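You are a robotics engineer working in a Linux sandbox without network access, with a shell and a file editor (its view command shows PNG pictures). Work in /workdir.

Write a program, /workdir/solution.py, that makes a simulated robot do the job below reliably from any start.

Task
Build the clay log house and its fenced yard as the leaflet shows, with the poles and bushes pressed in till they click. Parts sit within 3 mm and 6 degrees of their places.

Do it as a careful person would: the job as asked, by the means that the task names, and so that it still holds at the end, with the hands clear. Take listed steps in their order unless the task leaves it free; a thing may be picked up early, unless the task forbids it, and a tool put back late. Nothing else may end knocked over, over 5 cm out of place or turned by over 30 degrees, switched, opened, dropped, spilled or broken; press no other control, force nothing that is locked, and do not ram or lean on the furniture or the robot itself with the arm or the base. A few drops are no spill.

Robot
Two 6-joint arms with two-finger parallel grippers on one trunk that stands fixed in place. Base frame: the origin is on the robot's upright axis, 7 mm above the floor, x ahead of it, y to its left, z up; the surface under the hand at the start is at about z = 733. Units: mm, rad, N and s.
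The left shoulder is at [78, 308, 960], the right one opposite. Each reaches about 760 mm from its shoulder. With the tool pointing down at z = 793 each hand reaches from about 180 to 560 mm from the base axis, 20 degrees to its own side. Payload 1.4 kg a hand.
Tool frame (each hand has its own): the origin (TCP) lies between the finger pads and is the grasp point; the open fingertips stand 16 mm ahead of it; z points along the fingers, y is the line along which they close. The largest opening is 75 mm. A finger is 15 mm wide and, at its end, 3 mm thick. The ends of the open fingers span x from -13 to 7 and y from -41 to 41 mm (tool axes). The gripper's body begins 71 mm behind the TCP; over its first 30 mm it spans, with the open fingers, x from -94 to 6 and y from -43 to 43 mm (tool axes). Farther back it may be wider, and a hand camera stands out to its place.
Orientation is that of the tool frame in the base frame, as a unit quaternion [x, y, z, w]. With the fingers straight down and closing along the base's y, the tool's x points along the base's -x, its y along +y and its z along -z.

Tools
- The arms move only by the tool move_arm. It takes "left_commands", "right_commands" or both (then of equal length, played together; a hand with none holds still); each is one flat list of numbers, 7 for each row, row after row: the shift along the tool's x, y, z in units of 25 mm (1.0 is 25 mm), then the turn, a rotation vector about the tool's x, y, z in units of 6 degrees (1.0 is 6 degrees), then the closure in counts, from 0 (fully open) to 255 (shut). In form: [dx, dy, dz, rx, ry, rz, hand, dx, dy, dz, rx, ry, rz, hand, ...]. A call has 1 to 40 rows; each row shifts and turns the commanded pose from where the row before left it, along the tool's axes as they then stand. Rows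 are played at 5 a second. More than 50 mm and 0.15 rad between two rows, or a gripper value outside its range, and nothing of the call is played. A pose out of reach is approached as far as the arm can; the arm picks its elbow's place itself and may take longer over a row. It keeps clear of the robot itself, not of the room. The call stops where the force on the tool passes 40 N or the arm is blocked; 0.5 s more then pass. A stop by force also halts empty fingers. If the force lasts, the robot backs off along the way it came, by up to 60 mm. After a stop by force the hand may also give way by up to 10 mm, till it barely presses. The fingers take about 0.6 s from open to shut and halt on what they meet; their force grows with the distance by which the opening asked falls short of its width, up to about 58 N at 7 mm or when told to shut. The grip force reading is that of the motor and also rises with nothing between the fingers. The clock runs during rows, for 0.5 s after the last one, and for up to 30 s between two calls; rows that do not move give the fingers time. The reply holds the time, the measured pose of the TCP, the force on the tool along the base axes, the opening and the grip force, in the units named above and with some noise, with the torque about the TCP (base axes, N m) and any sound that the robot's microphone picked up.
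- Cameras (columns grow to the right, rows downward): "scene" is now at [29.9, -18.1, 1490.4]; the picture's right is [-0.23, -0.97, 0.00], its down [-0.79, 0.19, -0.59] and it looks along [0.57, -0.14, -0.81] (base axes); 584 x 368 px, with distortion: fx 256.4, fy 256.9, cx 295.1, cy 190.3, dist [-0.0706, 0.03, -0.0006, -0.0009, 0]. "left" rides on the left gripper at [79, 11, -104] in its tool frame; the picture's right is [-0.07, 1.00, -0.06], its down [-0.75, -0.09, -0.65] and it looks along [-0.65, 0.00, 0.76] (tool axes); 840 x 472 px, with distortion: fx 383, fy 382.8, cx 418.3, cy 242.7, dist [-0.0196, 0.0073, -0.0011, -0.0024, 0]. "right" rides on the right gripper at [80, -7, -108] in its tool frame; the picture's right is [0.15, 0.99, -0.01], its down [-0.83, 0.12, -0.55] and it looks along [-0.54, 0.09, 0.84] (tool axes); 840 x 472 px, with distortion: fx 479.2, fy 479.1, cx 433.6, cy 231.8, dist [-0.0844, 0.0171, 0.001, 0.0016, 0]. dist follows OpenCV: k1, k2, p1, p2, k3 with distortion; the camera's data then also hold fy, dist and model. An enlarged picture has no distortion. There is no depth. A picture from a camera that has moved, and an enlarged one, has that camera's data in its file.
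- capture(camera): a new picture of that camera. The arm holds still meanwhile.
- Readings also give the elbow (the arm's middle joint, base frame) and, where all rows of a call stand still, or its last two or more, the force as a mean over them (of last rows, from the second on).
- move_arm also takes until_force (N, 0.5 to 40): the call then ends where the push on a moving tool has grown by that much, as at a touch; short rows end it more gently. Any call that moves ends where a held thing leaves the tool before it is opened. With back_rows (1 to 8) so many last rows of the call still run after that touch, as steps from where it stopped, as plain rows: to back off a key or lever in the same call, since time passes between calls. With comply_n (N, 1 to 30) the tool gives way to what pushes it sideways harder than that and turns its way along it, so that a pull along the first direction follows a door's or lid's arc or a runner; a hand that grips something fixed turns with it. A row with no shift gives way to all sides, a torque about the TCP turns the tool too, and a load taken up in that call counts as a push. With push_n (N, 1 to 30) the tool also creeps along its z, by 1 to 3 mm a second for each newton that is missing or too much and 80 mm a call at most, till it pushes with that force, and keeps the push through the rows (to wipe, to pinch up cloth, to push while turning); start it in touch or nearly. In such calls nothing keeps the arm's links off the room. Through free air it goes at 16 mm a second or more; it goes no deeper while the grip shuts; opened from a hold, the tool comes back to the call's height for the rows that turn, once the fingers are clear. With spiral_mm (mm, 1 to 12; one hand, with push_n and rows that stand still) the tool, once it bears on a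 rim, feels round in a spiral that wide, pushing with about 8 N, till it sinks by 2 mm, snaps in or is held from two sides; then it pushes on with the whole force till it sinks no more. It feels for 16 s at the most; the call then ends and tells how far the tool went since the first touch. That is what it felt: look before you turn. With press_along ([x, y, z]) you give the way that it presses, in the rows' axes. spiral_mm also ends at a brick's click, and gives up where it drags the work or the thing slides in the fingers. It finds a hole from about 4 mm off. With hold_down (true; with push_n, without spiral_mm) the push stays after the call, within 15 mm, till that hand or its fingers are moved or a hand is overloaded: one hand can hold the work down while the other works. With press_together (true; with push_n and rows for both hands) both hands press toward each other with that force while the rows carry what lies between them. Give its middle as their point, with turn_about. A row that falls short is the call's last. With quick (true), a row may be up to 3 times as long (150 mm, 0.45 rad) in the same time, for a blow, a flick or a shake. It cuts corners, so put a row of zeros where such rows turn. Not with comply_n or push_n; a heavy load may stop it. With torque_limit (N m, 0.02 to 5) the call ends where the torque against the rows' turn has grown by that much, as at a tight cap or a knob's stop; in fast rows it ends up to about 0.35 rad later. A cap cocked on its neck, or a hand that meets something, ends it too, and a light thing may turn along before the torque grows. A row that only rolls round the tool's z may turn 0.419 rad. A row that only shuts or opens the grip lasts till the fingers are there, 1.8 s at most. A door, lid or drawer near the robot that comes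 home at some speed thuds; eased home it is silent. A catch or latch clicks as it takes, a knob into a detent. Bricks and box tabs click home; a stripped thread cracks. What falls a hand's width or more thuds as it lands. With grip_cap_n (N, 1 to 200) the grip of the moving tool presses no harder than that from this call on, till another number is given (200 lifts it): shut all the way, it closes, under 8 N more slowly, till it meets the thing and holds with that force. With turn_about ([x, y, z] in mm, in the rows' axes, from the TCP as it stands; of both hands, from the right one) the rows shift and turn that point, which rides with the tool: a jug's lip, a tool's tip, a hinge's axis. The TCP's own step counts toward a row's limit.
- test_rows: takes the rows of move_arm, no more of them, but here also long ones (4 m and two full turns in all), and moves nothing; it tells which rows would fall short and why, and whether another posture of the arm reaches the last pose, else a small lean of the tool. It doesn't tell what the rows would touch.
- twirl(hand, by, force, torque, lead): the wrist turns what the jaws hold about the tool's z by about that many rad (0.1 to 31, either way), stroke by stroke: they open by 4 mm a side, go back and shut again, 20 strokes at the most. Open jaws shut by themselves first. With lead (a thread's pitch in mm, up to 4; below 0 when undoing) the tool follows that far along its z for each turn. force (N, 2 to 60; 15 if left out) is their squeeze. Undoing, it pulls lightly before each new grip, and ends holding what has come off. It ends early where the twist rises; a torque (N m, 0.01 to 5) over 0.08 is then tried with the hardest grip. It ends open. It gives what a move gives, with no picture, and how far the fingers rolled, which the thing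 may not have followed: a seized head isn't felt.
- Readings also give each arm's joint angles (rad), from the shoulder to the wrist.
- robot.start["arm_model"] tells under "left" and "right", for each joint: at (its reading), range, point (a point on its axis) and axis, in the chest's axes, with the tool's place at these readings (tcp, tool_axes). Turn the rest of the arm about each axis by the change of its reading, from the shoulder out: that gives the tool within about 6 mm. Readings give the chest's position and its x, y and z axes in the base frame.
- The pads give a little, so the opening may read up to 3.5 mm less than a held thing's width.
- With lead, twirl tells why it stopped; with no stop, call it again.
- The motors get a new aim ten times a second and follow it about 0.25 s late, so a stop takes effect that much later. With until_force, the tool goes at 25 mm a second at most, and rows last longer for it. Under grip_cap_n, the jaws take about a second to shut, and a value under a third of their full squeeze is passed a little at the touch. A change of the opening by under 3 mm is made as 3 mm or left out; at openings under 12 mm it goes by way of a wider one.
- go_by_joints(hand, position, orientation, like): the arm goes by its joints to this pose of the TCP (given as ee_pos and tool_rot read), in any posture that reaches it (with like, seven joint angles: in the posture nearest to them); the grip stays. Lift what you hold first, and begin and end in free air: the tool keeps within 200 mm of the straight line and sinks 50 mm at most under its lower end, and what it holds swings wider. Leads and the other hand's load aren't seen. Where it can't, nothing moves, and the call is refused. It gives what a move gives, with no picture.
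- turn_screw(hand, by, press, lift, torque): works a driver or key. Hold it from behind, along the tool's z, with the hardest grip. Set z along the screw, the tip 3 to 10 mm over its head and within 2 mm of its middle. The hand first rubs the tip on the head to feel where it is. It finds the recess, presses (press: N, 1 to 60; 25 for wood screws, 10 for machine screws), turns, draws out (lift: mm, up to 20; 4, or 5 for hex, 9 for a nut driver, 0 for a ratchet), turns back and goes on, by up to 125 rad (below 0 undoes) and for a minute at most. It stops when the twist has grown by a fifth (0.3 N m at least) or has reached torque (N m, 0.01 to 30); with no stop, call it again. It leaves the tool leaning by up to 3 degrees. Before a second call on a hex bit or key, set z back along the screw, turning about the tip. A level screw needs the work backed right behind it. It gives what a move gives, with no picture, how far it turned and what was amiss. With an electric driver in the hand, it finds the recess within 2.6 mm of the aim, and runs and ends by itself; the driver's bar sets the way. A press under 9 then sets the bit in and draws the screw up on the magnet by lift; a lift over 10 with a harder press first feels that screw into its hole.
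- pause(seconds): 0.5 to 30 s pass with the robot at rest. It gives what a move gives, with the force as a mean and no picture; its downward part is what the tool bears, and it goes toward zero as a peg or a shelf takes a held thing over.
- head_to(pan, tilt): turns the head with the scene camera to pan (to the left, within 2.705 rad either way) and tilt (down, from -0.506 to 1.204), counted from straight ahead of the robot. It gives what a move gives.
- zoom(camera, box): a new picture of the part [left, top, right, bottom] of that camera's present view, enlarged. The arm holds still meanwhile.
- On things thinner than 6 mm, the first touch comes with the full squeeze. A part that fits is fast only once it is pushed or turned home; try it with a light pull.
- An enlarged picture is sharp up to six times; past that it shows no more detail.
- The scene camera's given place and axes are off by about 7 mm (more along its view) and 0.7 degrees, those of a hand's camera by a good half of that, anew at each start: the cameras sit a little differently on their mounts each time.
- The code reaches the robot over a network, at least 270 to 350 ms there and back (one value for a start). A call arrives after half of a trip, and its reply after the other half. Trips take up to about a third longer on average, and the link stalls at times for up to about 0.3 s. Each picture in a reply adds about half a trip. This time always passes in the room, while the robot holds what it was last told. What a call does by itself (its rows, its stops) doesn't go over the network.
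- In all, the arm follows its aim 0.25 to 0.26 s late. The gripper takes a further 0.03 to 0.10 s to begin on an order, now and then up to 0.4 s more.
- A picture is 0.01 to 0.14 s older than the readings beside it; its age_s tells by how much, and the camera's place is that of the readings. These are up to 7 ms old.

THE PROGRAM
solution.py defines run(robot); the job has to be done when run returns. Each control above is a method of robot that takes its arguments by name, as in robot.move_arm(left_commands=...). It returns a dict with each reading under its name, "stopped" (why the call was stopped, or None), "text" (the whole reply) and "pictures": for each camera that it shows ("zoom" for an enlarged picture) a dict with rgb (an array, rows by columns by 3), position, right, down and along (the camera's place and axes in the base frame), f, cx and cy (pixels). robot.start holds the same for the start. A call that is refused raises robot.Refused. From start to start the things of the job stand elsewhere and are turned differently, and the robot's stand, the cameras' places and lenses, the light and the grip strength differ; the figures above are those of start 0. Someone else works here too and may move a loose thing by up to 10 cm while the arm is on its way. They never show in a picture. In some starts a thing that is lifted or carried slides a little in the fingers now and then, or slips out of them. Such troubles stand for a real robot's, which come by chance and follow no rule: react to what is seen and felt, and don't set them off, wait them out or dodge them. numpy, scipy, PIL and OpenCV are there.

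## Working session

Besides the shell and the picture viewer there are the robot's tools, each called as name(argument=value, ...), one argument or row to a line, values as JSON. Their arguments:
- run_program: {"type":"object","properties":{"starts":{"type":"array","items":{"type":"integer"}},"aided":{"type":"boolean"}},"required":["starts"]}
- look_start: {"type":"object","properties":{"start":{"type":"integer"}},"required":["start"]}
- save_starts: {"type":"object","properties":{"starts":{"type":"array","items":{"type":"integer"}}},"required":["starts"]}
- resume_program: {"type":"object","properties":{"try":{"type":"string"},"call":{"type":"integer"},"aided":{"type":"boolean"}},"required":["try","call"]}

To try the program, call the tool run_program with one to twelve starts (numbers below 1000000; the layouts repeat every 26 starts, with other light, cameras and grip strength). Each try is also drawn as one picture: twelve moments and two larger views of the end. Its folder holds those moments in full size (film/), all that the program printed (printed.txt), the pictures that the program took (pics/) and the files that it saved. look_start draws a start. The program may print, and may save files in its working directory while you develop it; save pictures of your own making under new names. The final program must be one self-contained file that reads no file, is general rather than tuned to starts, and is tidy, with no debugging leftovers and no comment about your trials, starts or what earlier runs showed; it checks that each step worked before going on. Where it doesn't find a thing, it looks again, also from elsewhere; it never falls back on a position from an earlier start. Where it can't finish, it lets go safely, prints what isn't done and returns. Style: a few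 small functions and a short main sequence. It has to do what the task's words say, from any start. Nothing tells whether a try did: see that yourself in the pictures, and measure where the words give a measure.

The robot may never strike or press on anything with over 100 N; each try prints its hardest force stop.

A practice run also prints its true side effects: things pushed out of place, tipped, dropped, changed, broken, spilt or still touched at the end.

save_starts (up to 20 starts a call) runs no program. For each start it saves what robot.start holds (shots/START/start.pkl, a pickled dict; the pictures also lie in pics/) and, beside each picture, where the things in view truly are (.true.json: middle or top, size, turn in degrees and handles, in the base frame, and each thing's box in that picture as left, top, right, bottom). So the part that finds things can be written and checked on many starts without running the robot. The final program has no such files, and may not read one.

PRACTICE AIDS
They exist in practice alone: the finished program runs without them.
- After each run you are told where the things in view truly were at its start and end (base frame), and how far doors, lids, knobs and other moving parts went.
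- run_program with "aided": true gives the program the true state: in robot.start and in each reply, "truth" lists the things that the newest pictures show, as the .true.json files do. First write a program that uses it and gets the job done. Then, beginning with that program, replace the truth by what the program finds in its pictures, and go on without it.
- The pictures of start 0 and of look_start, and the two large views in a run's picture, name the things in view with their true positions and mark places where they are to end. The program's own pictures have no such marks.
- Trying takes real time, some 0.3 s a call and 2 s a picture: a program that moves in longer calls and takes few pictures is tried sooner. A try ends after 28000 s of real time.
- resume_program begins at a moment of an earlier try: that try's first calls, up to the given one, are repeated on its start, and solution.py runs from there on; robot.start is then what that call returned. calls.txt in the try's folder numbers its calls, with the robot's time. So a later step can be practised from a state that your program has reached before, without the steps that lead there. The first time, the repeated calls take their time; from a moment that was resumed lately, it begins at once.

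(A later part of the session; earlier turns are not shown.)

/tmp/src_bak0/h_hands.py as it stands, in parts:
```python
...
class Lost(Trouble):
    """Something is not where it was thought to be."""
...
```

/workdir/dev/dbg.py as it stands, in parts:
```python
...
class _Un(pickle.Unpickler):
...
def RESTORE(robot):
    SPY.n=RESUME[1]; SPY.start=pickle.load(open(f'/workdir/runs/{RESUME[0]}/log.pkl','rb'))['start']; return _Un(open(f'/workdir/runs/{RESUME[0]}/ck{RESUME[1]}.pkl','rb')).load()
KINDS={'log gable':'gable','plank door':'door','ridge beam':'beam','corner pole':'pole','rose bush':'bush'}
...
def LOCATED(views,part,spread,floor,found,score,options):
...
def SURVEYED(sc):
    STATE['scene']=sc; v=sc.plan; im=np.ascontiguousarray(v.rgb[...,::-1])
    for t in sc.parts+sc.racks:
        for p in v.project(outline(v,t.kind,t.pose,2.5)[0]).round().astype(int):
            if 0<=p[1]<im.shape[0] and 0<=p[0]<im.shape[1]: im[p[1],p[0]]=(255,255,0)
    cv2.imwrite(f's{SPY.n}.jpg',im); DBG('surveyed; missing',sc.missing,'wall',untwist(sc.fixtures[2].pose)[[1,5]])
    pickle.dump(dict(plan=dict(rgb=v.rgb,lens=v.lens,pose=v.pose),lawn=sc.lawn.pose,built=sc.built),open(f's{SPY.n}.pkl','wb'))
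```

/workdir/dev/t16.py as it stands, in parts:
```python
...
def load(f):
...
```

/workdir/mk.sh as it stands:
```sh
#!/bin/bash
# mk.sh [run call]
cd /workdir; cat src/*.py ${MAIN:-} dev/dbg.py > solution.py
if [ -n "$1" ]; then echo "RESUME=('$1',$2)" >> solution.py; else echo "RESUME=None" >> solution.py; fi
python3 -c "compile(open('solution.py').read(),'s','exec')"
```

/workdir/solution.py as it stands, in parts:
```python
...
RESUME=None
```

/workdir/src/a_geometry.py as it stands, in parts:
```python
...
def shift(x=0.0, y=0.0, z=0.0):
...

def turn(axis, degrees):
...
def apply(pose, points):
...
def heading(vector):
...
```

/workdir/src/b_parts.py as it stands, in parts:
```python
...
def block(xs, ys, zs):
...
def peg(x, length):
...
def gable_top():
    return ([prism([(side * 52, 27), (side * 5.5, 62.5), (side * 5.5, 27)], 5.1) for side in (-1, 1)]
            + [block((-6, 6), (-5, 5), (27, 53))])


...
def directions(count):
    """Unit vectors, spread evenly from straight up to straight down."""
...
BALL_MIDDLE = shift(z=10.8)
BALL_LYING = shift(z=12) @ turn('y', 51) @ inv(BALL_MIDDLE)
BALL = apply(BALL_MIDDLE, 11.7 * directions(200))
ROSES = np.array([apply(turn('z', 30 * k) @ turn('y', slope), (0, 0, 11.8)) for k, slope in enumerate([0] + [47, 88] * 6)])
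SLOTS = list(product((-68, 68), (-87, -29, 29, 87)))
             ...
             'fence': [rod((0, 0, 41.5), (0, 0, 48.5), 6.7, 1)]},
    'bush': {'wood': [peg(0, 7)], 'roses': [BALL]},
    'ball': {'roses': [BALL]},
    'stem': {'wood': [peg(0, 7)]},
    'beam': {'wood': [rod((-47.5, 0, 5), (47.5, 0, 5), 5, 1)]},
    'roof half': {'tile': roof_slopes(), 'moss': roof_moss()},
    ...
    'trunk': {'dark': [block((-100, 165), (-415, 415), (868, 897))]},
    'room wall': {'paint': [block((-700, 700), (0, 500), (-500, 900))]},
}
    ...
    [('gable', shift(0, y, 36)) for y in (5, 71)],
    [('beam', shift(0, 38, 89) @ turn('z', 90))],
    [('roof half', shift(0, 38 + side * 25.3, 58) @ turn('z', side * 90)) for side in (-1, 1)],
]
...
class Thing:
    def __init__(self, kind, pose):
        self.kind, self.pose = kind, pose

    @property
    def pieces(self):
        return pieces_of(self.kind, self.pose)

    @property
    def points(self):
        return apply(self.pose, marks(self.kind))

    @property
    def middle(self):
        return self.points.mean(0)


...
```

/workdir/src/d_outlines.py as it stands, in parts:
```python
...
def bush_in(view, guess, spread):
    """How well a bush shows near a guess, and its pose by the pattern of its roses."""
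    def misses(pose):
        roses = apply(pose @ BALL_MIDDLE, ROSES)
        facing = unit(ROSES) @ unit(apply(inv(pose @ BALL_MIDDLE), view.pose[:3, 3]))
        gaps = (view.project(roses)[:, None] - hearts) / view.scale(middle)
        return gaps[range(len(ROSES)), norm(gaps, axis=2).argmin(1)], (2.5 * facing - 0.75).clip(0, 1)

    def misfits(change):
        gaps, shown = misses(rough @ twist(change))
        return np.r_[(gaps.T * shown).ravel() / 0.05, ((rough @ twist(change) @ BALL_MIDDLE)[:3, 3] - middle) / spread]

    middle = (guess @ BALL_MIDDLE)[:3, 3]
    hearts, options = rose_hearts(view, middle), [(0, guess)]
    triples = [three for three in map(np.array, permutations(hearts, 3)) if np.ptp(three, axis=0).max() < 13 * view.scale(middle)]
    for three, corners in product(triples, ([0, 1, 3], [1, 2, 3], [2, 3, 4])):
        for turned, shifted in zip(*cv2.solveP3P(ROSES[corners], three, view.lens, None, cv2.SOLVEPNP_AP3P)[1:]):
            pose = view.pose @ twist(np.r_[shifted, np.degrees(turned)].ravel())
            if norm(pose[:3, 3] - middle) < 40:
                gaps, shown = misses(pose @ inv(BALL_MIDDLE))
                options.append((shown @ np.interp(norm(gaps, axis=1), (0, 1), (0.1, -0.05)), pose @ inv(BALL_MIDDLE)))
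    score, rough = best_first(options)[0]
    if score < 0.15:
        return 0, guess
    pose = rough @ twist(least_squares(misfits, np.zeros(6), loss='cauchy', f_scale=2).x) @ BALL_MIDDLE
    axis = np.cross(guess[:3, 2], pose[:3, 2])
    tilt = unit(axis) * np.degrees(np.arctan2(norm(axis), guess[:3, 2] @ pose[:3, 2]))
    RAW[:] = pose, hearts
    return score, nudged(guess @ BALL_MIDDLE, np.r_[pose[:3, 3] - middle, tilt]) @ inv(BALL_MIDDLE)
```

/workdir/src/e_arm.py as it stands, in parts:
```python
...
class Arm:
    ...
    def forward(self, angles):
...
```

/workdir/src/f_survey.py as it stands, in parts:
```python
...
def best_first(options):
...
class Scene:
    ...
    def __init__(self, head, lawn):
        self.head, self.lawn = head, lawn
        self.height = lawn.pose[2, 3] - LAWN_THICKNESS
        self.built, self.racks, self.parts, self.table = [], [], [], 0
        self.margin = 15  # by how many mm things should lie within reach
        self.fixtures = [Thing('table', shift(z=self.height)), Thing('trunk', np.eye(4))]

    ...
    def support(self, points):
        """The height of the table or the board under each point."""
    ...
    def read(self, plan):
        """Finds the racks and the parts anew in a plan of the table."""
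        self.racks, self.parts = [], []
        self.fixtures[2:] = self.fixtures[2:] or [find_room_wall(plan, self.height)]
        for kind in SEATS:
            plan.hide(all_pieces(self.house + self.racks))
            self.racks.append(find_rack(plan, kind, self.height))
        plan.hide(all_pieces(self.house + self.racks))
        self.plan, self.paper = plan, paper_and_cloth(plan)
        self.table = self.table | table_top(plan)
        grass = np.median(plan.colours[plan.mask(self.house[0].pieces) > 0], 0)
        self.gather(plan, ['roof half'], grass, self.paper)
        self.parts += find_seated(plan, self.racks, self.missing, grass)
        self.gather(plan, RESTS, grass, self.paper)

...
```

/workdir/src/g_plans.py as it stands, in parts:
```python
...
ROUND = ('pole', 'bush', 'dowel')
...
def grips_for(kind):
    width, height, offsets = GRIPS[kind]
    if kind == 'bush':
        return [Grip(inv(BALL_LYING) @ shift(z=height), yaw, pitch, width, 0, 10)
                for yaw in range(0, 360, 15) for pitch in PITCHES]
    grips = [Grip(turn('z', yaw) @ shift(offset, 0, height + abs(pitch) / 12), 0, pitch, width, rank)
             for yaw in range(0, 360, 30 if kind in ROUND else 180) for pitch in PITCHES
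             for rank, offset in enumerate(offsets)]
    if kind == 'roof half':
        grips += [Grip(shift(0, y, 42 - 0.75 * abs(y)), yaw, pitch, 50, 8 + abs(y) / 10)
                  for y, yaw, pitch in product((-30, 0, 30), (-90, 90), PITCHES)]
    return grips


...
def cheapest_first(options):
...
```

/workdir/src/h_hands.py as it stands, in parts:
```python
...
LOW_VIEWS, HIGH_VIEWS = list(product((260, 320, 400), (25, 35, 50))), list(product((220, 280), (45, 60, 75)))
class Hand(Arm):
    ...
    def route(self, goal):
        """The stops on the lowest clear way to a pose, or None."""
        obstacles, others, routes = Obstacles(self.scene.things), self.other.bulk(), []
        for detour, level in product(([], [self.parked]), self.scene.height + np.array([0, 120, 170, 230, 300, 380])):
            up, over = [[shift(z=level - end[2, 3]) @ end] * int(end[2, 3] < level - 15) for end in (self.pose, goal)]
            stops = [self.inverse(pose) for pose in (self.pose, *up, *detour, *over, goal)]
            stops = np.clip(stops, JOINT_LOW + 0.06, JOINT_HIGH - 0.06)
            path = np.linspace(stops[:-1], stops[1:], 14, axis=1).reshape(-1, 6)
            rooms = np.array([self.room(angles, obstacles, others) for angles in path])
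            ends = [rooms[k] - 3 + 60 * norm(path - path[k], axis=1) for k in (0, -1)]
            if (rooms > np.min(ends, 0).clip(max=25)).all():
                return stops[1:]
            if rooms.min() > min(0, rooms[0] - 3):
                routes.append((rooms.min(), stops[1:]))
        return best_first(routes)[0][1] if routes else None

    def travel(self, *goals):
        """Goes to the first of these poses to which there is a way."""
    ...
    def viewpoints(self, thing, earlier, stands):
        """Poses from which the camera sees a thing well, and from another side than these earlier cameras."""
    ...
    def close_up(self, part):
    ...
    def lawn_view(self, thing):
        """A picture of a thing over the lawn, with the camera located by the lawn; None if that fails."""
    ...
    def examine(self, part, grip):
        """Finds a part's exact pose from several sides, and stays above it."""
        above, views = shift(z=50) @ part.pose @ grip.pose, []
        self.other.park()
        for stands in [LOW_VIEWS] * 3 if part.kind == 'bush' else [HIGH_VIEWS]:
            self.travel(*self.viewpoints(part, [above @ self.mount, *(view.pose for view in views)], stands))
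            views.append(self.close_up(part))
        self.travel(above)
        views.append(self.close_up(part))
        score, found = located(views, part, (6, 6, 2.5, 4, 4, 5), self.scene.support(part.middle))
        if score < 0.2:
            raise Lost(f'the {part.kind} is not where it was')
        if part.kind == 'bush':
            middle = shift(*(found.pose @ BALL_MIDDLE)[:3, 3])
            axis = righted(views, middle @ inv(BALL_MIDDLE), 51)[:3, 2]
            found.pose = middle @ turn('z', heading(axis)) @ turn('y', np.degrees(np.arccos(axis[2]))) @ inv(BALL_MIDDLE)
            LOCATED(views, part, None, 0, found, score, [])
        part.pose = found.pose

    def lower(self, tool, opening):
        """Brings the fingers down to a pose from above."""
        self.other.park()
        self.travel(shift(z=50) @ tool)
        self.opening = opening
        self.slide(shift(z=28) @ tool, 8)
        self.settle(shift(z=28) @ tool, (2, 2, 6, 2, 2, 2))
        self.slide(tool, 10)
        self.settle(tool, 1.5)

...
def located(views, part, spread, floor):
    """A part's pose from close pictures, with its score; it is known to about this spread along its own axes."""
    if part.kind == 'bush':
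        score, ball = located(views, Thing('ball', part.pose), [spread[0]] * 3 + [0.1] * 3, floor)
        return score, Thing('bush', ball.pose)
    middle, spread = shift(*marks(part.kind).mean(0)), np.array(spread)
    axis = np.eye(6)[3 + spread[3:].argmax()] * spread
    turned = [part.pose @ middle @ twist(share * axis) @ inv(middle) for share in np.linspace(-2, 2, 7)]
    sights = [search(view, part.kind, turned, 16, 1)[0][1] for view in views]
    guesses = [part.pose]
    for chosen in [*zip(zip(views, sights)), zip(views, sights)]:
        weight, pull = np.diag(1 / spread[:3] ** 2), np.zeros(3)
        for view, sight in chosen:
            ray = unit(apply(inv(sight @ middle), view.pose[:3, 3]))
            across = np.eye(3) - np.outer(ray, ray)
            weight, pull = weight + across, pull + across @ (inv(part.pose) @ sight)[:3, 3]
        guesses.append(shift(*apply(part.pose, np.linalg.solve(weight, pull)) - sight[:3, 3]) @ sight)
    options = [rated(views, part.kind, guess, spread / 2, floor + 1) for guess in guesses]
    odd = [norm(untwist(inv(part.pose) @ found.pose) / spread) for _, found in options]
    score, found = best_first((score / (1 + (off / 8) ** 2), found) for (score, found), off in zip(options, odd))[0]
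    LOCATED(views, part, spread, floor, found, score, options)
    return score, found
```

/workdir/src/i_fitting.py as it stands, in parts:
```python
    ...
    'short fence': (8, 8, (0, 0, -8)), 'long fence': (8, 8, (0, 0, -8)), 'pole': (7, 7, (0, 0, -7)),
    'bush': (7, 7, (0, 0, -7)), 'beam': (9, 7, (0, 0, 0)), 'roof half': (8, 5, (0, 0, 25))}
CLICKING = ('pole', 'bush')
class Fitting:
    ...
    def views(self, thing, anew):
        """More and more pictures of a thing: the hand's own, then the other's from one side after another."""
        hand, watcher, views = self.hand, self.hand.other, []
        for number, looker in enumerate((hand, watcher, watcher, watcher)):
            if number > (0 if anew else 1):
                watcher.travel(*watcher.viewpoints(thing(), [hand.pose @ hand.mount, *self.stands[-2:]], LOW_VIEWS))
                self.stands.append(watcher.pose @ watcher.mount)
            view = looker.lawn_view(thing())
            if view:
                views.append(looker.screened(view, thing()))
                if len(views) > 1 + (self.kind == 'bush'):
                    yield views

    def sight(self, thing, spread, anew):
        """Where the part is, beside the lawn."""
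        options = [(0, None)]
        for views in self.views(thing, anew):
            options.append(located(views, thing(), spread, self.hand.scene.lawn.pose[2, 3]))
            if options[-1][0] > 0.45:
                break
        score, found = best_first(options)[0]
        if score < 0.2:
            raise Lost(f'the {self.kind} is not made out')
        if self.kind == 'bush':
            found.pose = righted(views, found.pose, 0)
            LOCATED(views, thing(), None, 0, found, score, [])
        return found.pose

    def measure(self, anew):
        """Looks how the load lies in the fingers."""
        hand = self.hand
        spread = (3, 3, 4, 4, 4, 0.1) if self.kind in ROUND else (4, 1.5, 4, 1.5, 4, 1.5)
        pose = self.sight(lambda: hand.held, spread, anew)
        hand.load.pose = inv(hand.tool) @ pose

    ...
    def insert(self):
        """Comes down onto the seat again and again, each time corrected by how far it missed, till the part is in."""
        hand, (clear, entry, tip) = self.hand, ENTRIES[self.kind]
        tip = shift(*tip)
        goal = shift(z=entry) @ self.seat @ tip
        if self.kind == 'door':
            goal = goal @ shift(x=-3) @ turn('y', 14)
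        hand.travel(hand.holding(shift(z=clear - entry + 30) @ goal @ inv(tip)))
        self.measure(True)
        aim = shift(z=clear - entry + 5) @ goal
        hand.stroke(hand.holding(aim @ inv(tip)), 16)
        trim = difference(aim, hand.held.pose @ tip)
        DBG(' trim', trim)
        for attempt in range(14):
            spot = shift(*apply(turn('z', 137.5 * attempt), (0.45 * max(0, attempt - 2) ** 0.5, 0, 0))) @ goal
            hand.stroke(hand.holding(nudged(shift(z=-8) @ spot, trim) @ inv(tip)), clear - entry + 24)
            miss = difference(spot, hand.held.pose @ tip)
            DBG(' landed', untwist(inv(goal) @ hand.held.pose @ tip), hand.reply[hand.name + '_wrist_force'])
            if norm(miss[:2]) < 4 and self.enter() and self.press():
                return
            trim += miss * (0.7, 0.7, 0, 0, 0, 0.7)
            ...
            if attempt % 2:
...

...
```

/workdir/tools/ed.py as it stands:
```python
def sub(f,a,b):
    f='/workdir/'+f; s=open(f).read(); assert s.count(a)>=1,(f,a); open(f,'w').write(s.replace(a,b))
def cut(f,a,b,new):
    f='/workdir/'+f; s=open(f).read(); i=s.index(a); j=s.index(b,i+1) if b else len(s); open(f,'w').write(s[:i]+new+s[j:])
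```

```bash
cd /workdir && cp -r src /tmp/src_bak1 && cat > /tmp/e.py <<'E'
exec(open('/workdir/tools/ed.py').read())
sub('src/b_parts.py',"(0, 0, 11.8)) for k, slope in enumerate([0] + [47, 88] * 6)])","(0, 0, 11.38))\n                  for k, slope in enumerate([0] + [47.3, 88.6] * 6)])")
sub('src/b_parts.py',"    'room wall':","    'neck': {'dark': [block((-100, 60), (-70, 70), (897, 1500))]},\n    'room wall':")
sub('src/d_outlines.py',"    RAW[:] = pose, hearts\n","")
sub('src/f_survey.py',"Thing('trunk', np.eye(4))]","Thing('trunk', np.eye(4)), Thing('neck', np.eye(4))]")
sub('src/f_survey.py',"self.fixtures[2:] = self.fixtures[2:] or","self.fixtures[3:] = self.fixtures[3:] or")
sub('dev/dbg.py',"sc.fixtures[2]","sc.fixtures[-1]")
sub('src/g_plans.py',"width, 0, 10)\n","width, 0, 11.5)\n")
sub('src/h_hands.py',"""            if (rooms > np.min(ends, 0).clip(max=25)).all():
                return stops[1:]
            if rooms.min() > min(0, rooms[0] - 3):
                routes.append((rooms.min(), stops[1:]))
        return best_first(routes)[0][1] if routes else None
""","""            lack = max(0, (np.min(ends, 0).clip(max=25) - rooms).max())
            if lack == 0 or rooms.min() > min(0, rooms[0] - 3):
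                routes.append((lack + bool(self.load) * max(self.forward(stop)[2, 3] for stop in stops) / 25, stops[1:]))
            if lack == 0:
                break
        return cheapest_first(routes)[0][1] if routes else None
""")
cut('src/h_hands.py',"        for stands in [LOW_VIEWS] * 3","    def lower","""        stands = self.viewpoints(part, [above @ self.mount], HIGH_VIEWS + LOW_VIEWS[1::3])
        for goals in filter(None, (stands, [above])):
            self.travel(*goals)
            views.append(self.close_up(part))
        score, found = located(views, part, (6, 6, 2.5, 4, 4, 5), self.scene.support(part.middle))
        if score < 0.2:
            raise Lost(f'the {part.kind} is not where it was')
        part.pose = found.pose @ turn('z', heading(-found.pose[2]) if part.kind == 'bush' else 0)

""")
cut('src/h_hands.py',"        score, ball = located(","    middle, spread = shift","""        sights = [bush_in(view, part.pose, spread[0]) for view in views]
        score, pose = best_first((min(score, 0.3), pose) for score, pose in reversed(sights))[0]
        LOCATED(views, part, spread, floor, Thing('bush', pose), score, sights)
        return score, Thing('bush', pose)
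""")
sub('src/i_fitting.py',"if len(views) > 1 + (self.kind == 'bush'):","if len(views) > 1:")
cut('src/i_fitting.py',"        if self.kind == 'bush':\n            found.pose","        return found.pose","")
cut('src/i_fitting.py',"    def measure(","    @property",'''    def measure(self):
        """Looks how the load lies in the fingers."""
        hand = self.hand
        spread = (3, 3, 4, 4, 4, 0.1) if self.kind in ROUND else (4, 1.5, 4, 1.5, 4, 1.5)
        if self.kind == 'bush':
            bush = Thing('bush', hand.pose @ hand.load.pose)
            bush = located([hand.close_up(bush)], bush, spread, 0)[1]
            hand.load.pose = inv(hand.pose) @ bush.pose
            hand.lawn_view(hand.held)
        else:
            pose = self.sight(lambda: hand.held, spread, True)
            hand.load.pose = inv(hand.tool) @ pose

''')
sub('src/i_fitting.py',"self.measure(True)","self.measure()")
sub('src/b_parts.py',"    'ball': {'roses': [BALL]},\n    'stem': {'wood': [peg(0, 7)]},\n","")
sub('src/b_parts.py',"BALL = apply(BALL_MIDDLE, 11.7 * directions(200))\n","")
sub('src/b_parts.py',"'roses': [BALL]}","'roses': [apply(BALL_MIDDLE, 11.7 * directions(200))]}")
sub('dev/dbg.py',"return _Un(open(f'/workdir/runs/{RESUME[0]}/ck{RESUME[1]}.pkl','rb')).load()","st=_Un(open(f'/workdir/runs/{RESUME[0]}/ck{RESUME[1]}.pkl','rb')).load()\n    if len(st[0].fixtures)==3: st[0].fixtures.insert(2,Thing('neck',np.eye(4)))\n    return st")
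E
python3 /tmp/e.py; ./mk.sh 030_start1 481
```

```text
(no output)
```

resume_program(
  try="030_start1",
  call=481,
  aided=true,
)

```text
start 1: the program crashed; ended at 1121 s after 313 calls; force stops 0; side effects: none; picture: runs/031_start1/film.png
truly, at the start (base frame, mm): log house lawn middle [525.0, 14.0, 784.0], turned -92.0 degrees; lower side wall middle [490.0, 249.0, 768.0], turned -84.0 degrees; lower side wall middle [477.0, 384.0, 768.0], turned -84.0 degrees; doorway wall middle [420.0, 370.0, 768.0], turned 95.0 degrees; plain end wall middle [433.0, 243.0, 768.0], turned 96.0 degrees; window wall middle [375.0, 237.0, 763.0], turned -84.0 degrees; window wall middle [361.0, 372.0, 763.0], turned 96.0 degrees; log gable middle [535.0, 390.0, 782.0], turned 96.0 degrees; log gable middle [548.0, 254.0, 782.0], turned 96.0 degrees; plank door middle [540.0, -409.0, 767.0], turned 95.0 degrees; ridge beam middle [460.0, -409.0, 763.0], turned -118.0 degrees; roof half middle [575.0, -225.0, 790.0], turned 86.0 degrees; roof half middle [635.0, -370.0, 783.0], turned 157.0 degrees; long fence middle [523.0, -217.0, 770.0], turned 95.0 degrees; long fence middle [532.0, -321.0, 770.0], turned 95.0 degrees; short fence middle [467.0, -204.0, 770.0], turned 95.0 degrees
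truly, at the end (base frame, mm): log house lawn middle [408.0, -27.0, 784.0], turned -79.0 degrees; lower side wall middle [453.0, -60.0, 781.0], turned 11.0 degrees; lower side wall middle [436.0, 22.0, 781.0], turned 11.0 degrees; doorway wall middle [412.0, -26.0, 781.0], turned 101.0 degrees; plain end wall middle [477.0, -13.0, 781.0], turned 101.0 degrees; window wall middle [436.0, 22.0, 812.0], turned 11.0 degrees; window wall middle [453.0, -61.0, 812.0], turned 11.0 degrees; log gable middle [413.0, -26.0, 831.0], turned 101.0 degrees; log gable middle [478.0, -13.0, 831.0], turned 102.0 degrees; plank door middle [413.0, -26.0, 772.0], turned -79.0 degrees; ridge beam middle [445.0, -20.0, 860.0], turned -169.0 degrees; roof half middle [508.0, -202.0, 790.0], turned 84.0 degrees; roof half middle [392.0, -539.0, 777.0], turned 152.0 degrees; long fence middle [412.0, -109.0, 775.0], turned 11.0 degrees; long fence middle [380.0, 51.0, 775.0], turned 11.0 degrees; short fence middle [332.0, -85.0, 775.0], turned 101.0 degrees
the beam has not stayed in its place; looking again
no beam can be brought to its place; looking again
no beam can be brought to its place; looking again
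real s 734 cpu 61
Traceback (most recent call last):
  File "solution.py", line 1957, in run
    try: _run(SPY)
         ~~~~^^^^^
  File "solution.py", line 1930, in run
    persist(scene, hands, place_part, kind, place)
    ~~~~~~~^^^^^^^^^^^^^^^^^^^^^^^^^^^^^^^^^^^^^^^
  File "solution.py", line 1903, in persist
    raise Trouble('giving up')
<run_path>.Trouble: giving up
```

```bash
cd /workdir && grep -v "  lawn " runs/031_start1/dbg.txt | cut -c1-170
```

```text
ckpt 481
ckpt 481
[481 0s] ===== bush
[488 686s] located #1 bush 0.3 [-4.3 -0.  -6.2  0.1  0.3 -0. ] 0.47 0.47 
[492 693s] gripped [-0.7  0.3 -1.2  0.   0.2  0. ] 22.1
[493 695s] fetched bush right 2.62
[497 699s] located #2 bush 0.3 [ 0.1  0.3  0.6  0.3 -0.5  0. ] 0.46 
[500 704s]  trim [-1.5 -2.4 -7.6 -0.1  0.6  0.2]
[502 707s]  landed [ 0.8  0.8 -7.7  0.3 -0.1 -0.2] [-1.1, 0.8, 4.6]
[503 709s]  pushed 10 [-0.7  0.8 -1.6 -0.   0.2  0. ] [-0.3, 0.5, 8.2] []
[504 710s]  pushed 18 [-2.9  1.5 -3.9  0.1  0.5  0.2] [1.2, 2.6, 14.6] ['heard: snap']
ckpt 508
[508 716s] ===== bush
[515 726s] located #3 bush 0.3 [ -2.8 -10.5   0.6 -36.7  -9.5  -0. ] 0.48 0.45 
[521 736s] gripped [-1.  -0.2  0.6  0.2  0.2  0. ] 21.6
[522 739s] fetched bush left 3.48
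[526 742s] located #4 bush 0.3 [-0.7  0.3 -0.6  0.4  2.2  0. ] 0.33 
[529 747s]  trim [-0.8  2.2 -8.5  0.4  0.6 -0.1]
[531 751s]  landed [ 0.2 -0.5 -5.2 -0.  -0.3  0.2] [0.6, -0.6, 0.8]
[532 752s]  pushed 10 [-2.6  0.6 -2.7  0.1  0.7 -0.2] [-1.0, 2.6, 9.6] []
[533 754s]  pushed 18 [-3.5  1.8 -4.1  0.5  0.8 -0.4] [0.2, 0.0, 15.7] []
[534 756s]  pushed 26 [-5.   3.2 -7.3  0.7  1.6 -0.4] [1.4, 1.2, 23.0] ['heard: snap']
ckpt 538
[538 762s] ===== pole
[545 771s] located #5 pole 0.64 [ 1.4 -4.3 -1.6 -0.7  0.   2.3] 0.33 0.63 0.64 0.65 
[551 780s] gripped [-0.9  0.6 -0.8  0.   0.2  0.2] 11.3
[552 783s] fetched pole right 1.52
[558 789s] located #6 pole 0.7 [-0.1  0.3 -1.9  1.   0.2  0. ] 0.70 0.70 0.71 0.70 
[560 794s]  trim [ -1.7  -2.6 -10.5  -0.6   0.8   0.4]
[562 798s]  landed [-2.7 -2.  -0.6  0.   0.4  0.2] [0.2, 0.5, 2.4]
[563 799s]  probed [-1.7 -2.7  5.3  0.1  0.3  0.4] [2.6, 4.1, 10.6]
[566 804s]  landed [ 0.8  0.5 -0.5  0.2 -0.1  0.1] [2.1, 2.9, 8.4]
[567 805s]  probed [ 2.3 -0.1  4.8  0.3 -0.4  0.4] [1.5, 1.2, 9.7]
[573 812s] located #7 pole 0.69 [ 0.3 -0.2  0.4 -0.8 -0.4  0. ] 0.69 0.68 0.69 0.69 
[575 816s]  landed [ 0.6  0.7 -5.2  0.3 -0.2 -0.1] [0.8, 0.1, 1.6]
[576 818s]  pushed 10 [ 3.  -0.7 -2.6  0.1 -0.6  0.2] [3.8, 2.4, 8.3] []
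[577 820s]  pushed 18 [ 6.1  0.4 -5.5  0.4 -1.3  0.4] [0.1, 1.1, 16.4] []
[578 822s]  pushed 26 [  7.8   2.1 -10.5   0.5  -1.7   0.3] [3.0, 3.6, 22.3] ['heard: snap']
ckpt 582
[582 828s] ===== pole
[588 836s] located #8 pole 0.59 [ 1.7 -3.8 -3.1 -1.  -0.3  2.8] 0.46 0.60 0.60 0.61 
[592 842s] gripped [-0.3 -1.  -0.4 -0.3  0.1 -0.1] 10.8
[593 845s] fetched pole right 0.03
[599 852s] located #9 pole 0.66 [-1.5 -0.2  0.5  1.   0.5  0. ] 0.66 0.49 0.67 0.50 
[601 856s]  trim [ 1.6  0.2 -1.7  0.6 -0.1  0.2]
[603 859s]  landed [-0.5  0.2 -1.   0.2  0.3  0.1] [5.5, 2.6, 4.6]
[604 861s]  probed [-0.9 -0.7  4.   0.   0.3  0.2] [-3.0, -1.5, 8.9]
[607 866s]  landed [-0.7  2.8 -1.3  0.8  0.3 -0. ] [2.4, 0.8, 1.8]
[608 867s]  probed [-1.3  2.   4.4  0.7  0.3  0. ] [1.4, 1.5, 6.5]
[613 872s] located #10 pole 0.62 [-0.1  0.1  0.3 -1.   0.8 -0. ] 0.62 0.62 0.61 0.62 
[615 877s]  landed [ 1.4  0.8 -2.7  0.5  0.  -0.1] [1.4, 0.4, 1.7]
[616 878s]  probed [ 0.9 -0.6 -1.   0.4  0.2  0. ] [-1.7, -0.1, 5.9]
[617 880s]  pushed 10 [-0.3 -1.8 -2.1 -0.3  0.1  0.2] [-4.8, -2.3, 8.5] []
[618 881s]  pushed 18 [-0.2 -1.3 -3.2 -0.2  0.2  0. ] [4.2, 1.0, 17.4] []
[619 884s]  pushed 26 [-0.7 -3.5 -7.  -0.8  0.1  0.2] [1.4, 0.0, 21.8] ['heard: snap']
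ckpt 623
[623 890s] ===== window wall
[628 896s] located #11 window wall 0.74 [ 3.6  4.2  0.7  0.1 -0.1 -0.4] 0.72 0.74 0.74 0.75 true[-3.  -2.3 -1.1] yaw 1 tilt 0/0
[633 904s] gripped [-0.2  0.4 -1.1  0.1 -0.1  0.2] 10.0
[634 906s] fetched window wall left 0.37
[639 912s] located #12 window wall 0.67 [-3.   0.1 -2.9  0.2  0.   0.2] 0.68 0.40 0.68 0.69 true[ 0.5 -0.7 -0.5] yaw -0 tilt 1/1
[641 916s]  trim [-0.1  0.1 -6.2 -0.3  0.4 -0.2]
[643 919s]  landed [-0.2  0.4 -5.   0.3  0.2 -0.2] [-0.7, -0.8, 1.4]
[645 922s]  pushed 5 [ 0.8 -0.6 -1.3 -0.3 -0.4  0. ] [-2.2, 0.4, 9.5] []
[651 928s] located #13 window wall 0.65 [ 0.5  0.   0.1  1.1 -0.2  0.2] 0.66 0.66 0.64 0.64 true[ 0.7 -0.5 -0.6] yaw -0 tilt 0/1
ckpt 651
[651 928s] ===== window wall
[656 935s] located #14 window wall 0.82 [ 3.9  4.5 -1.4  0.5 -0.  -0.7] 0.64 0.83 0.83 0.83 true[-3.9 -1.7  0.9] yaw 1 tilt 0/1
[662 943s] gripped [-2.1  0.1 -0.8 -0.   0.5 -0. ] 9.7
[663 945s] fetched window wall left 4.25
[668 951s] located #15 window wall 0.64 [-0.3 -0.2 -1.  -0.2 -0.6  0.3] 0.64 0.34 0.64 0.57 true[-0.5  0.8 -0. ] yaw -0 tilt 2/2
[670 955s]  trim [ 0.7  0.9 -8.8  0.   0.4 -0.2]
[672 958s]  landed [ 0.8 -0.5 -7.4  0.  -0.1  0.1] [-0.3, 0.1, 1.2]
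[674 961s]  pushed 5 [-1.5  0.1 -1.4  0.2  0.2 -0.2] [2.4, -3.7, 8.9] []
[681 968s] located #16 window wall 0.6 [-0.4 -0.6 -0.1 -3.9 -0.3  0. ] 0.57 0.64 0.55 0.55 true[ 0.3  0.7 -0.3] yaw -0 tilt 0/4
ckpt 681
[681 968s] ===== gable
[688 978s] located #17 gable 0.7 [ 2.7  5.  -1.4  0.1 -1.3  0. ] 0.27 0.71 0.71 0.71 true[-1.8 -2.3  2.5] yaw 0 tilt 0/1
[692 985s] gripped [-0.4  1.7  0.4  0.1  0.   0. ] 10.0
[693 987s] fetched gable left 0.46
[698 993s] located #18 gable 0.64 [-1.   0.1 -0.9 -0.2  0.5 -0.1] 0.65 0.62 0.65 0.62 true[-0.   0.   0.6] yaw 1 tilt 1/1
[700 997s]  trim [ 3.3 -2.1  6.5 -1.1 -1.  -0.2]
[702 1001s]  landed [-0.5 -0.5 -6.  -0.3  0.1 -0. ] [3.2, -3.5, 0.3]
[703 1002s]  pushed 5 [-0.2  0.9 -1.4  0.1 -0.  -0. ] [-2.0, 2.0, 2.3] []
[709 1008s] located #19 gable 0.58 [-0.2  0.   0.3 -0.   0.5  0.1] 0.58 0.57 0.57 0.58 true[ 0.  -0.1  0.5] yaw 1 tilt 0/0
ckpt 709
[709 1008s] ===== gable
[714 1016s] located #20 gable 0.65 [ 1.9  2.6 -2.5 -0.4 -0.6 -0. ] 0.20 0.66 0.66 0.66 true[-1.  -0.1  3.6] yaw 0 tilt 0/1
[720 1024s] gripped [ 0.1 -0.3 -0.4 -0.2 -0.1  0. ] 10.0
[721 1026s] fetched gable left 1.57
[726 1031s] located #21 gable 0.64 [ 1.8  1.8 -0.4  1.3  0.9 -1. ] 0.67 0.67 0.67 0.67 true[-0.1  0.4  0.1] yaw 2 tilt 2/3
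[728 1036s]  trim [ 2.5 -1.5  3.4 -0.8 -0.6 -0.1]
[730 1040s]  landed [-0.9  0.1  1.1 -0.1  0.4  0.2] [0.4, 0.7, 0.5]
[731 1041s]  probed [ 2.4  2.5 -2.   0.1 -0.5 -0.6] [-4.3, 2.1, 4.2]
[732 1042s]  pushed 5 [ 1.9  2.1 -1.6  0.2 -0.5 -0.5] [-3.2, 2.8, 4.4] []
[738 1048s] located #22 gable 0.67 [ 0.3  0.3  0.1  0.5  0.3 -0.1] 0.67 0.09 0.66 0.31 true[1.1 0.3 0.7] yaw 1 tilt 0/1
ckpt 738
[738 1048s] ===== beam
[743 1055s] located #23 beam 0.69 [-6.9  2.4 -3.  -0.   0.4  0.4] 0.46 0.72 0.72 0.72 true[ 5.8 -3.2  1.7] yaw 0 tilt 15/3
[746 1060s] gripped [-1.4  0.5 -0.4 -0.2  0.3  0.1] 8.9
[747 1063s] fetched beam right 3.96
[751 1067s] located #24 beam 0.71 [ 1.8  0.1 -0.4  0.  -0.   0.2] 0.71 0.71 0.71 0.71 true[-0.2  0.9  0.1] yaw 0 tilt 13/1
[753 1071s]  trim [ 1.1 -0.8 -3.3  0.3  0.   0.2]
[755 1074s]  landed [-0.3 -0.3 -3.3 -0.2  0.1  0. ] [5.1, 4.4, 7.5]
[756 1076s]  pushed 5 [-0.9 -0.1  2.9 -0.1  0.2 -0.1] [1.1, 1.5, 5.3] []
[757 1077s]  pushed 10 [-0.9 -0.3  1.7 -0.1  0.3 -0.1] [-3.2, -1.7, 10.5] []
[758 1079s]  pushed 15 [-1.2  0.1  0.9 -0.2  0.3  0. ] [2.0, 1.8, 15.1] []
[764 1085s] located #25 beam 0.63 [-0.2 -1.1  3.6  0.1  0.3 -0.1] 0.66 0.66 0.66 0.66 true[-0.2  0.9 -0.6] yaw 0 tilt 15/0
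[764 1085s] TROUBLE Trouble('the beam has not stayed in its place') release < place_part | 
ckpt 764
[780 1090s] surveyed; missing [] wall [570.    1.8]
[780 1090s] arrangement []
[780 1090s] TROUBLE Stuck('no beam can be brought to its place') next_move < <lambda> < fetch < place_part | 
ckpt 780
[794 1090s] surveyed; missing [] wall [570.    1.8]
[794 1090s] arrangement []
[794 1090s] TROUBLE Stuck('no beam can be brought to its place') next_move < <lambda> < fetch < place_part | 
ckpt 794
```

```bash
cd /workdir && ls runs/031_start1 runs/031_start1/film | head -120 | tr '\n' ' '; python3 - <<'E'
import cv2,numpy as np,pickle
ims=[cv2.imread(f'runs/031_start1/o0{n}.jpg')[::-1,::-1] for n in (16,25)]
cv2.imwrite('v/a.png',(255*(np.vstack(ims)/255)**.7).astype(np.uint8))
L=pickle.load(open('runs/031_start1/log.pkl','rb'))['replies']
for t in L[764-482][2]['truth']: print(t)
E
```

```text
runs/031_start1: calls.txt ck481.pkl ck508.pkl ck538.pkl ck582.pkl ck623.pkl ck651.pkl ck681.pkl ck709.pkl ck738.pkl ck764.pkl ck780.pkl ck794.pkl dbg.txt film film.png g001.pkl g002.pkl g003.pkl g004.pkl g005.pkl g006.pkl g007.pkl g008.pkl g009.pkl g010.pkl g011.pkl g012.pkl g013.pkl g014.pkl g015.pkl g016.pkl g017.pkl g018.pkl g019.pkl g020.pkl g021.pkl g022.pkl g023.pkl g024.pkl g025.pkl log.pkl o001.jpg o001.pkl o002.jpg o002.pkl o003.jpg o003.pkl o004.jpg o004.pkl o005.jpg o005.pkl o006.jpg o006.pkl o007.jpg o007.pkl o008.jpg o008.pkl o009.jpg o009.pkl o010.jpg o010.pkl o011.jpg o011.pkl o012.jpg o012.pkl o013.jpg o013.pkl o014.jpg o014.pkl o015.jpg o015.pkl o016.jpg o016.pkl o017.jpg o017.pkl o018.jpg o018.pkl o019.jpg o019.pkl o020.jpg o020.pkl o021.jpg o021.pkl o022.jpg o022.pkl o023.jpg o023.pkl o024.jpg o024.pkl o025.jpg o025.pkl pics printed.txt s780.jpg s780.pkl s794.jpg s794.pkl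 solution.py  runs/031_start1/film: 00_0s.png 01_32s.png 02_94s.png 03_132s.png 04_186s.png 05_268s.png 06_412s.png 07_565s.png 08_696s.png 09_814s.png 10_1007s.png 11_1121s.png {'name': 'log house lawn', 'centre': [408.0, -27.0, 784.0], 'size': [190.0, 200.0, 78.0], 'yaw': -79.0, 'tilt': 0, 'foot_top_z': [745.0, 823.0]}
{'name': 'lower side wall', 'centre': [453.0, -60.0, 781.0], 'size': [86.0, 11.0, 36.0], 'yaw': 11.0, 'tilt': 0, 'foot_top_z': [763.0, 799.0]}
{'name': 'lower side wall', 'centre': [436.0, 22.0, 781.0], 'size': [86.0, 11.0, 36.0], 'yaw': 11.0, 'tilt': 0, 'foot_top_z': [763.0, 799.0]}
{'name': 'doorway wall', 'centre': [412.0, -26.0, 781.0], 'size': [104.0, 11.0, 36.0], 'yaw': 101.0, 'tilt': 0, 'foot_top_z': [763.0, 799.0]}
{'name': 'plain end wall', 'centre': [477.0, -13.0, 781.0], 'size': [104.0, 11.0, 36.0], 'yaw': 101.0, 'tilt': 0, 'foot_top_z': [763.0, 799.0]}
{'name': 'window wall', 'centre': [436.0, 22.0, 812.0], 'size': [86.0, 11.0, 27.0], 'yaw': 11.0, 'tilt': 0, 'foot_top_z': [799.0, 826.0]}
{'name': 'window wall', 'centre': [453.0, -61.0, 812.0], 'size': [86.0, 11.0, 27.0], 'yaw': 11.0, 'tilt': 0, 'foot_top_z': [799.0, 826.0]}
{'name': 'log gable', 'centre': [413.0, -26.0, 831.0], 'size': [104.0, 11.0, 63.0], 'yaw': 101.0, 'tilt': 0, 'foot_top_z': [799.0, 862.0]}
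{'name': 'log gable', 'centre': [478.0, -13.0, 831.0], 'size': [104.0, 11.0, 63.0], 'yaw': 102.0, 'tilt': 0, 'foot_top_z': [799.0, 862.0]}
{'name': 'plank door', 'centre': [413.0, -26.0, 772.0], 'size': [20.0, 6.0, 34.0], 'yaw': -79.0, 'tilt': 0, 'foot_top_z': [755.0, 789.0]}
{'name': 'ridge beam', 'centre': [445.0, -20.0, 860.0], 'size': [95.0, 10.0, 10.0], 'yaw': -169.0, 'tilt': 15, 'foot_top_z': [854.0, 866.0]}
{'name': 'roof half', 'centre': [508.0, -202.0, 790.0], 'size': [126.0, 50.0, 63.0], 'yaw': 84.0, 'tilt': 0, 'foot_top_z': [758.0, 821.0]}
{'name': 'roof half', 'centre': [392.0, -539.0, 777.0], 'size': [126.0, 50.0, 63.0], 'yaw': 152.0, 'tilt': 0, 'foot_top_z': [745.0, 808.0]}
{'name': 'long fence', 'centre': [412.0, -109.0, 775.0], 'size': [82.0, 10.0, 39.0], 'yaw': 11.0, 'tilt': 0, 'foot_top_z': [756.0, 795.0]}
{'name': 'long fence', 'centre': [380.0, 51.0, 775.0], 'size': [82.0, 10.0, 39.0], 'yaw': 11.0, 'tilt': 0, 'foot_top_z': [756.0, 795.0]}
{'name': 'short fence', 'centre': [332.0, -85.0, 775.0], 'size': [48.0, 10.0, 39.0], 'yaw': 101.0, 'tilt': 0, 'foot_top_z': [756.0, 795.0]}
```

View /workdir/v/a.png

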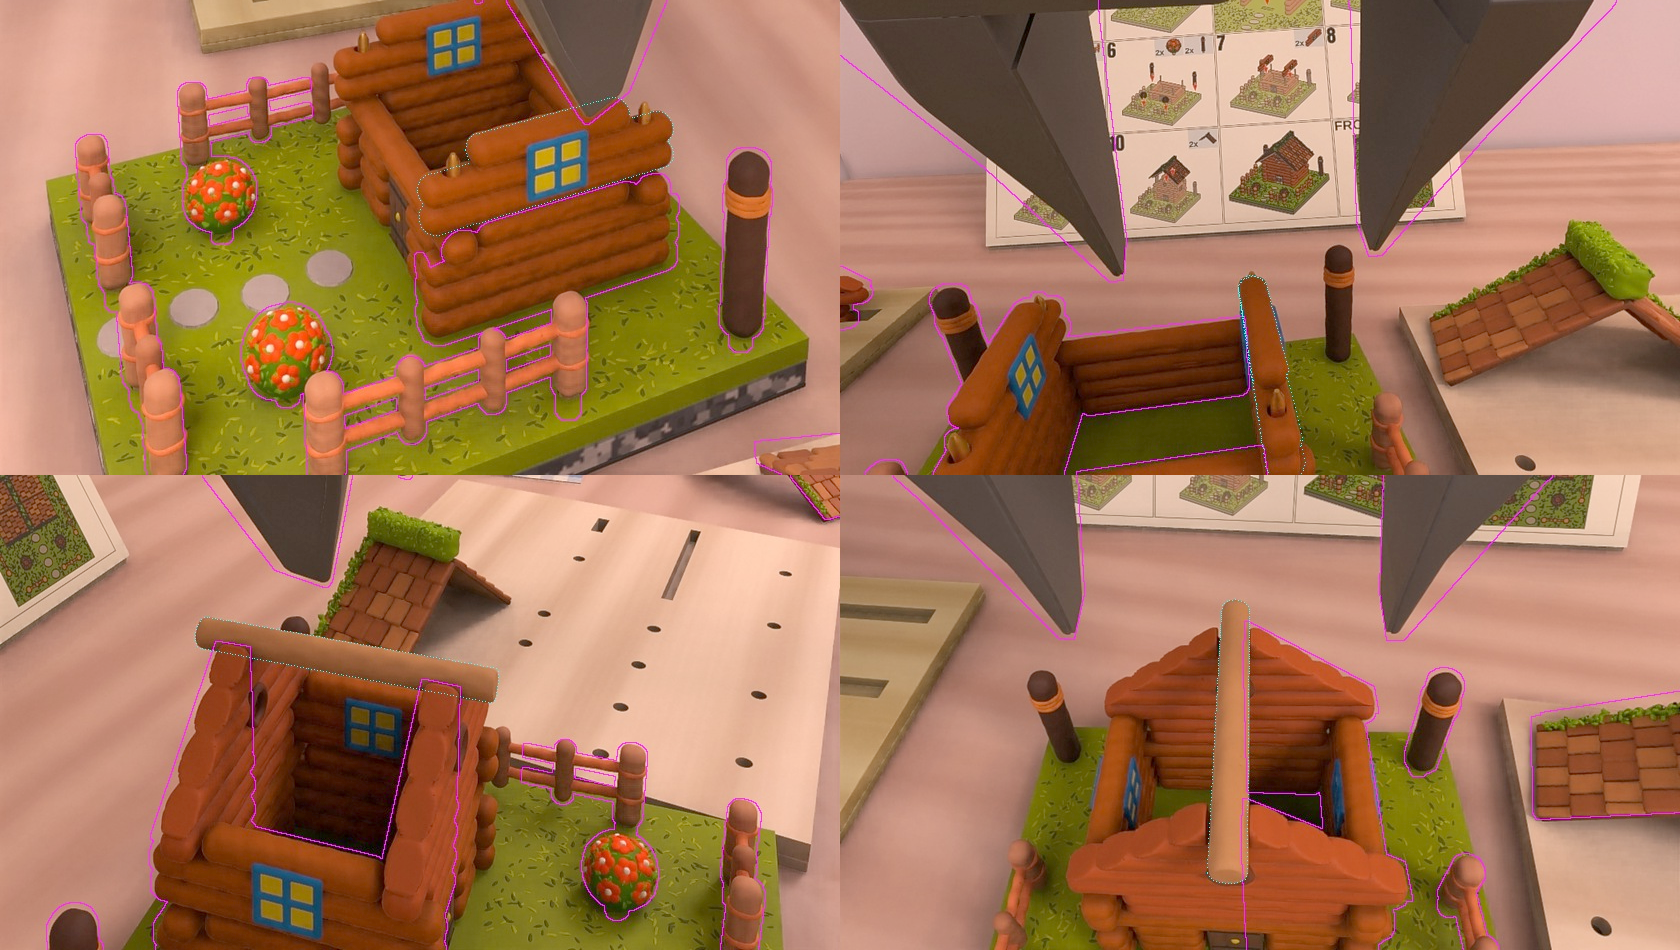

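View /workdir/runs/031_start1/film.png

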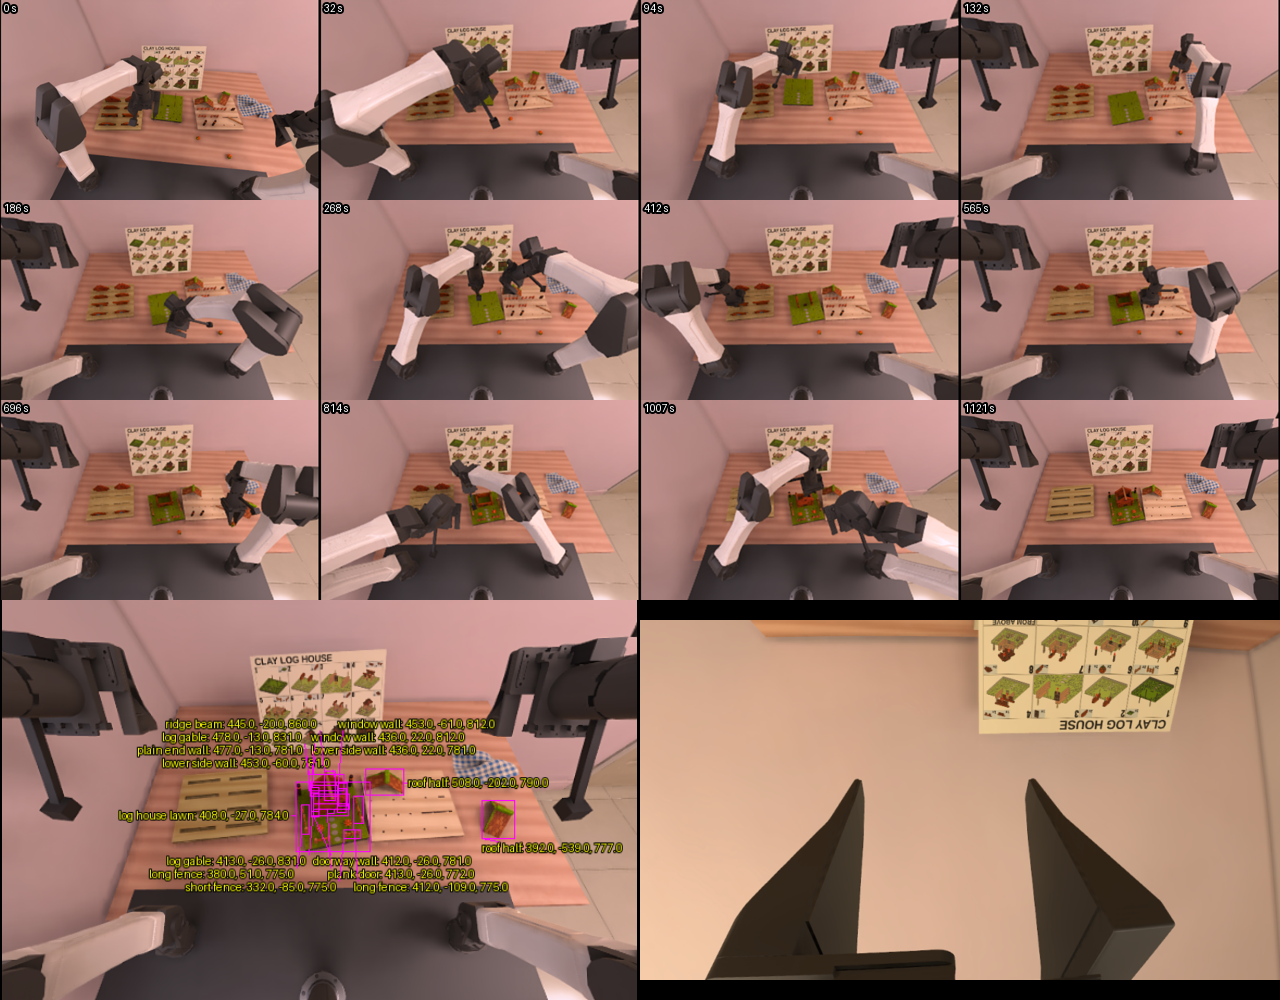

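```bash
cd /workdir && python3 tools/oc.py 031_start1 42 17 18 20 21
```

```text
(no output)
```

View /workdir/v/a.png

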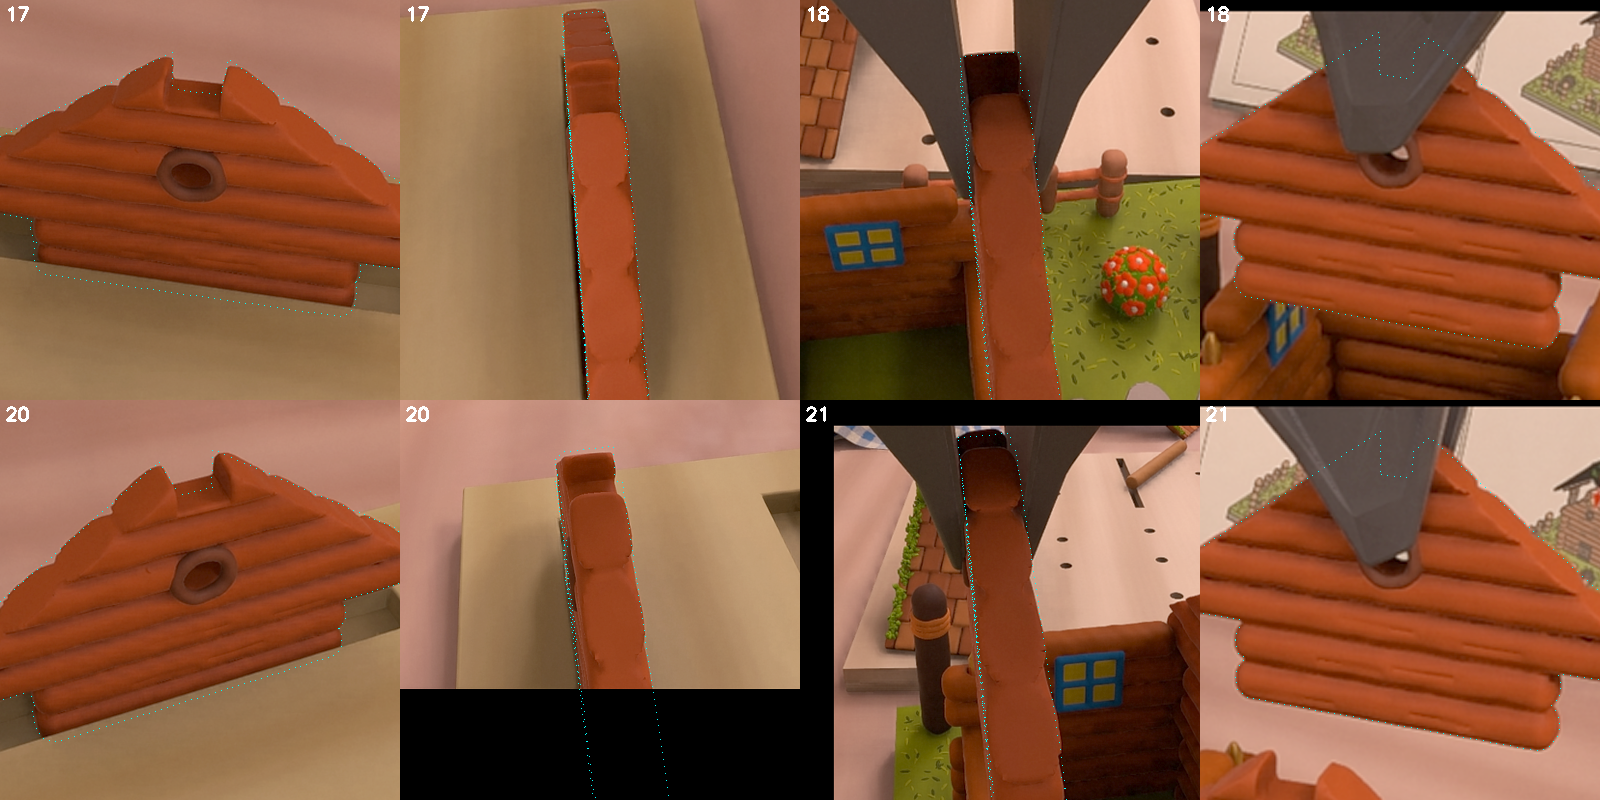

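```bash
cd /workdir && cat > /tmp/e.py <<'E'
exec(open('/workdir/tools/ed.py').read())
sub('src/b_parts.py',"(27, 53)","(27, 56)")
sub('src/b_parts.py',"shift(0, 38, 89)","shift(0, 38, 92)")
sub('src/b_parts.py',"side * 25.3","side * 26.2")
sub('src/i_fitting.py',"'beam': (9, 7,","'beam': (7, 6,")
E
python3 /tmp/e.py; ./mk.sh 031_start1 738; head -3 runs/031_start1/calls.txt; tail -1 runs/031_start1/calls.txt
```

```text
1 1.3 s go_by_joints
2 2.8 s go_by_joints
3 4.2 s head_to
794 1120.6 s zoom
```

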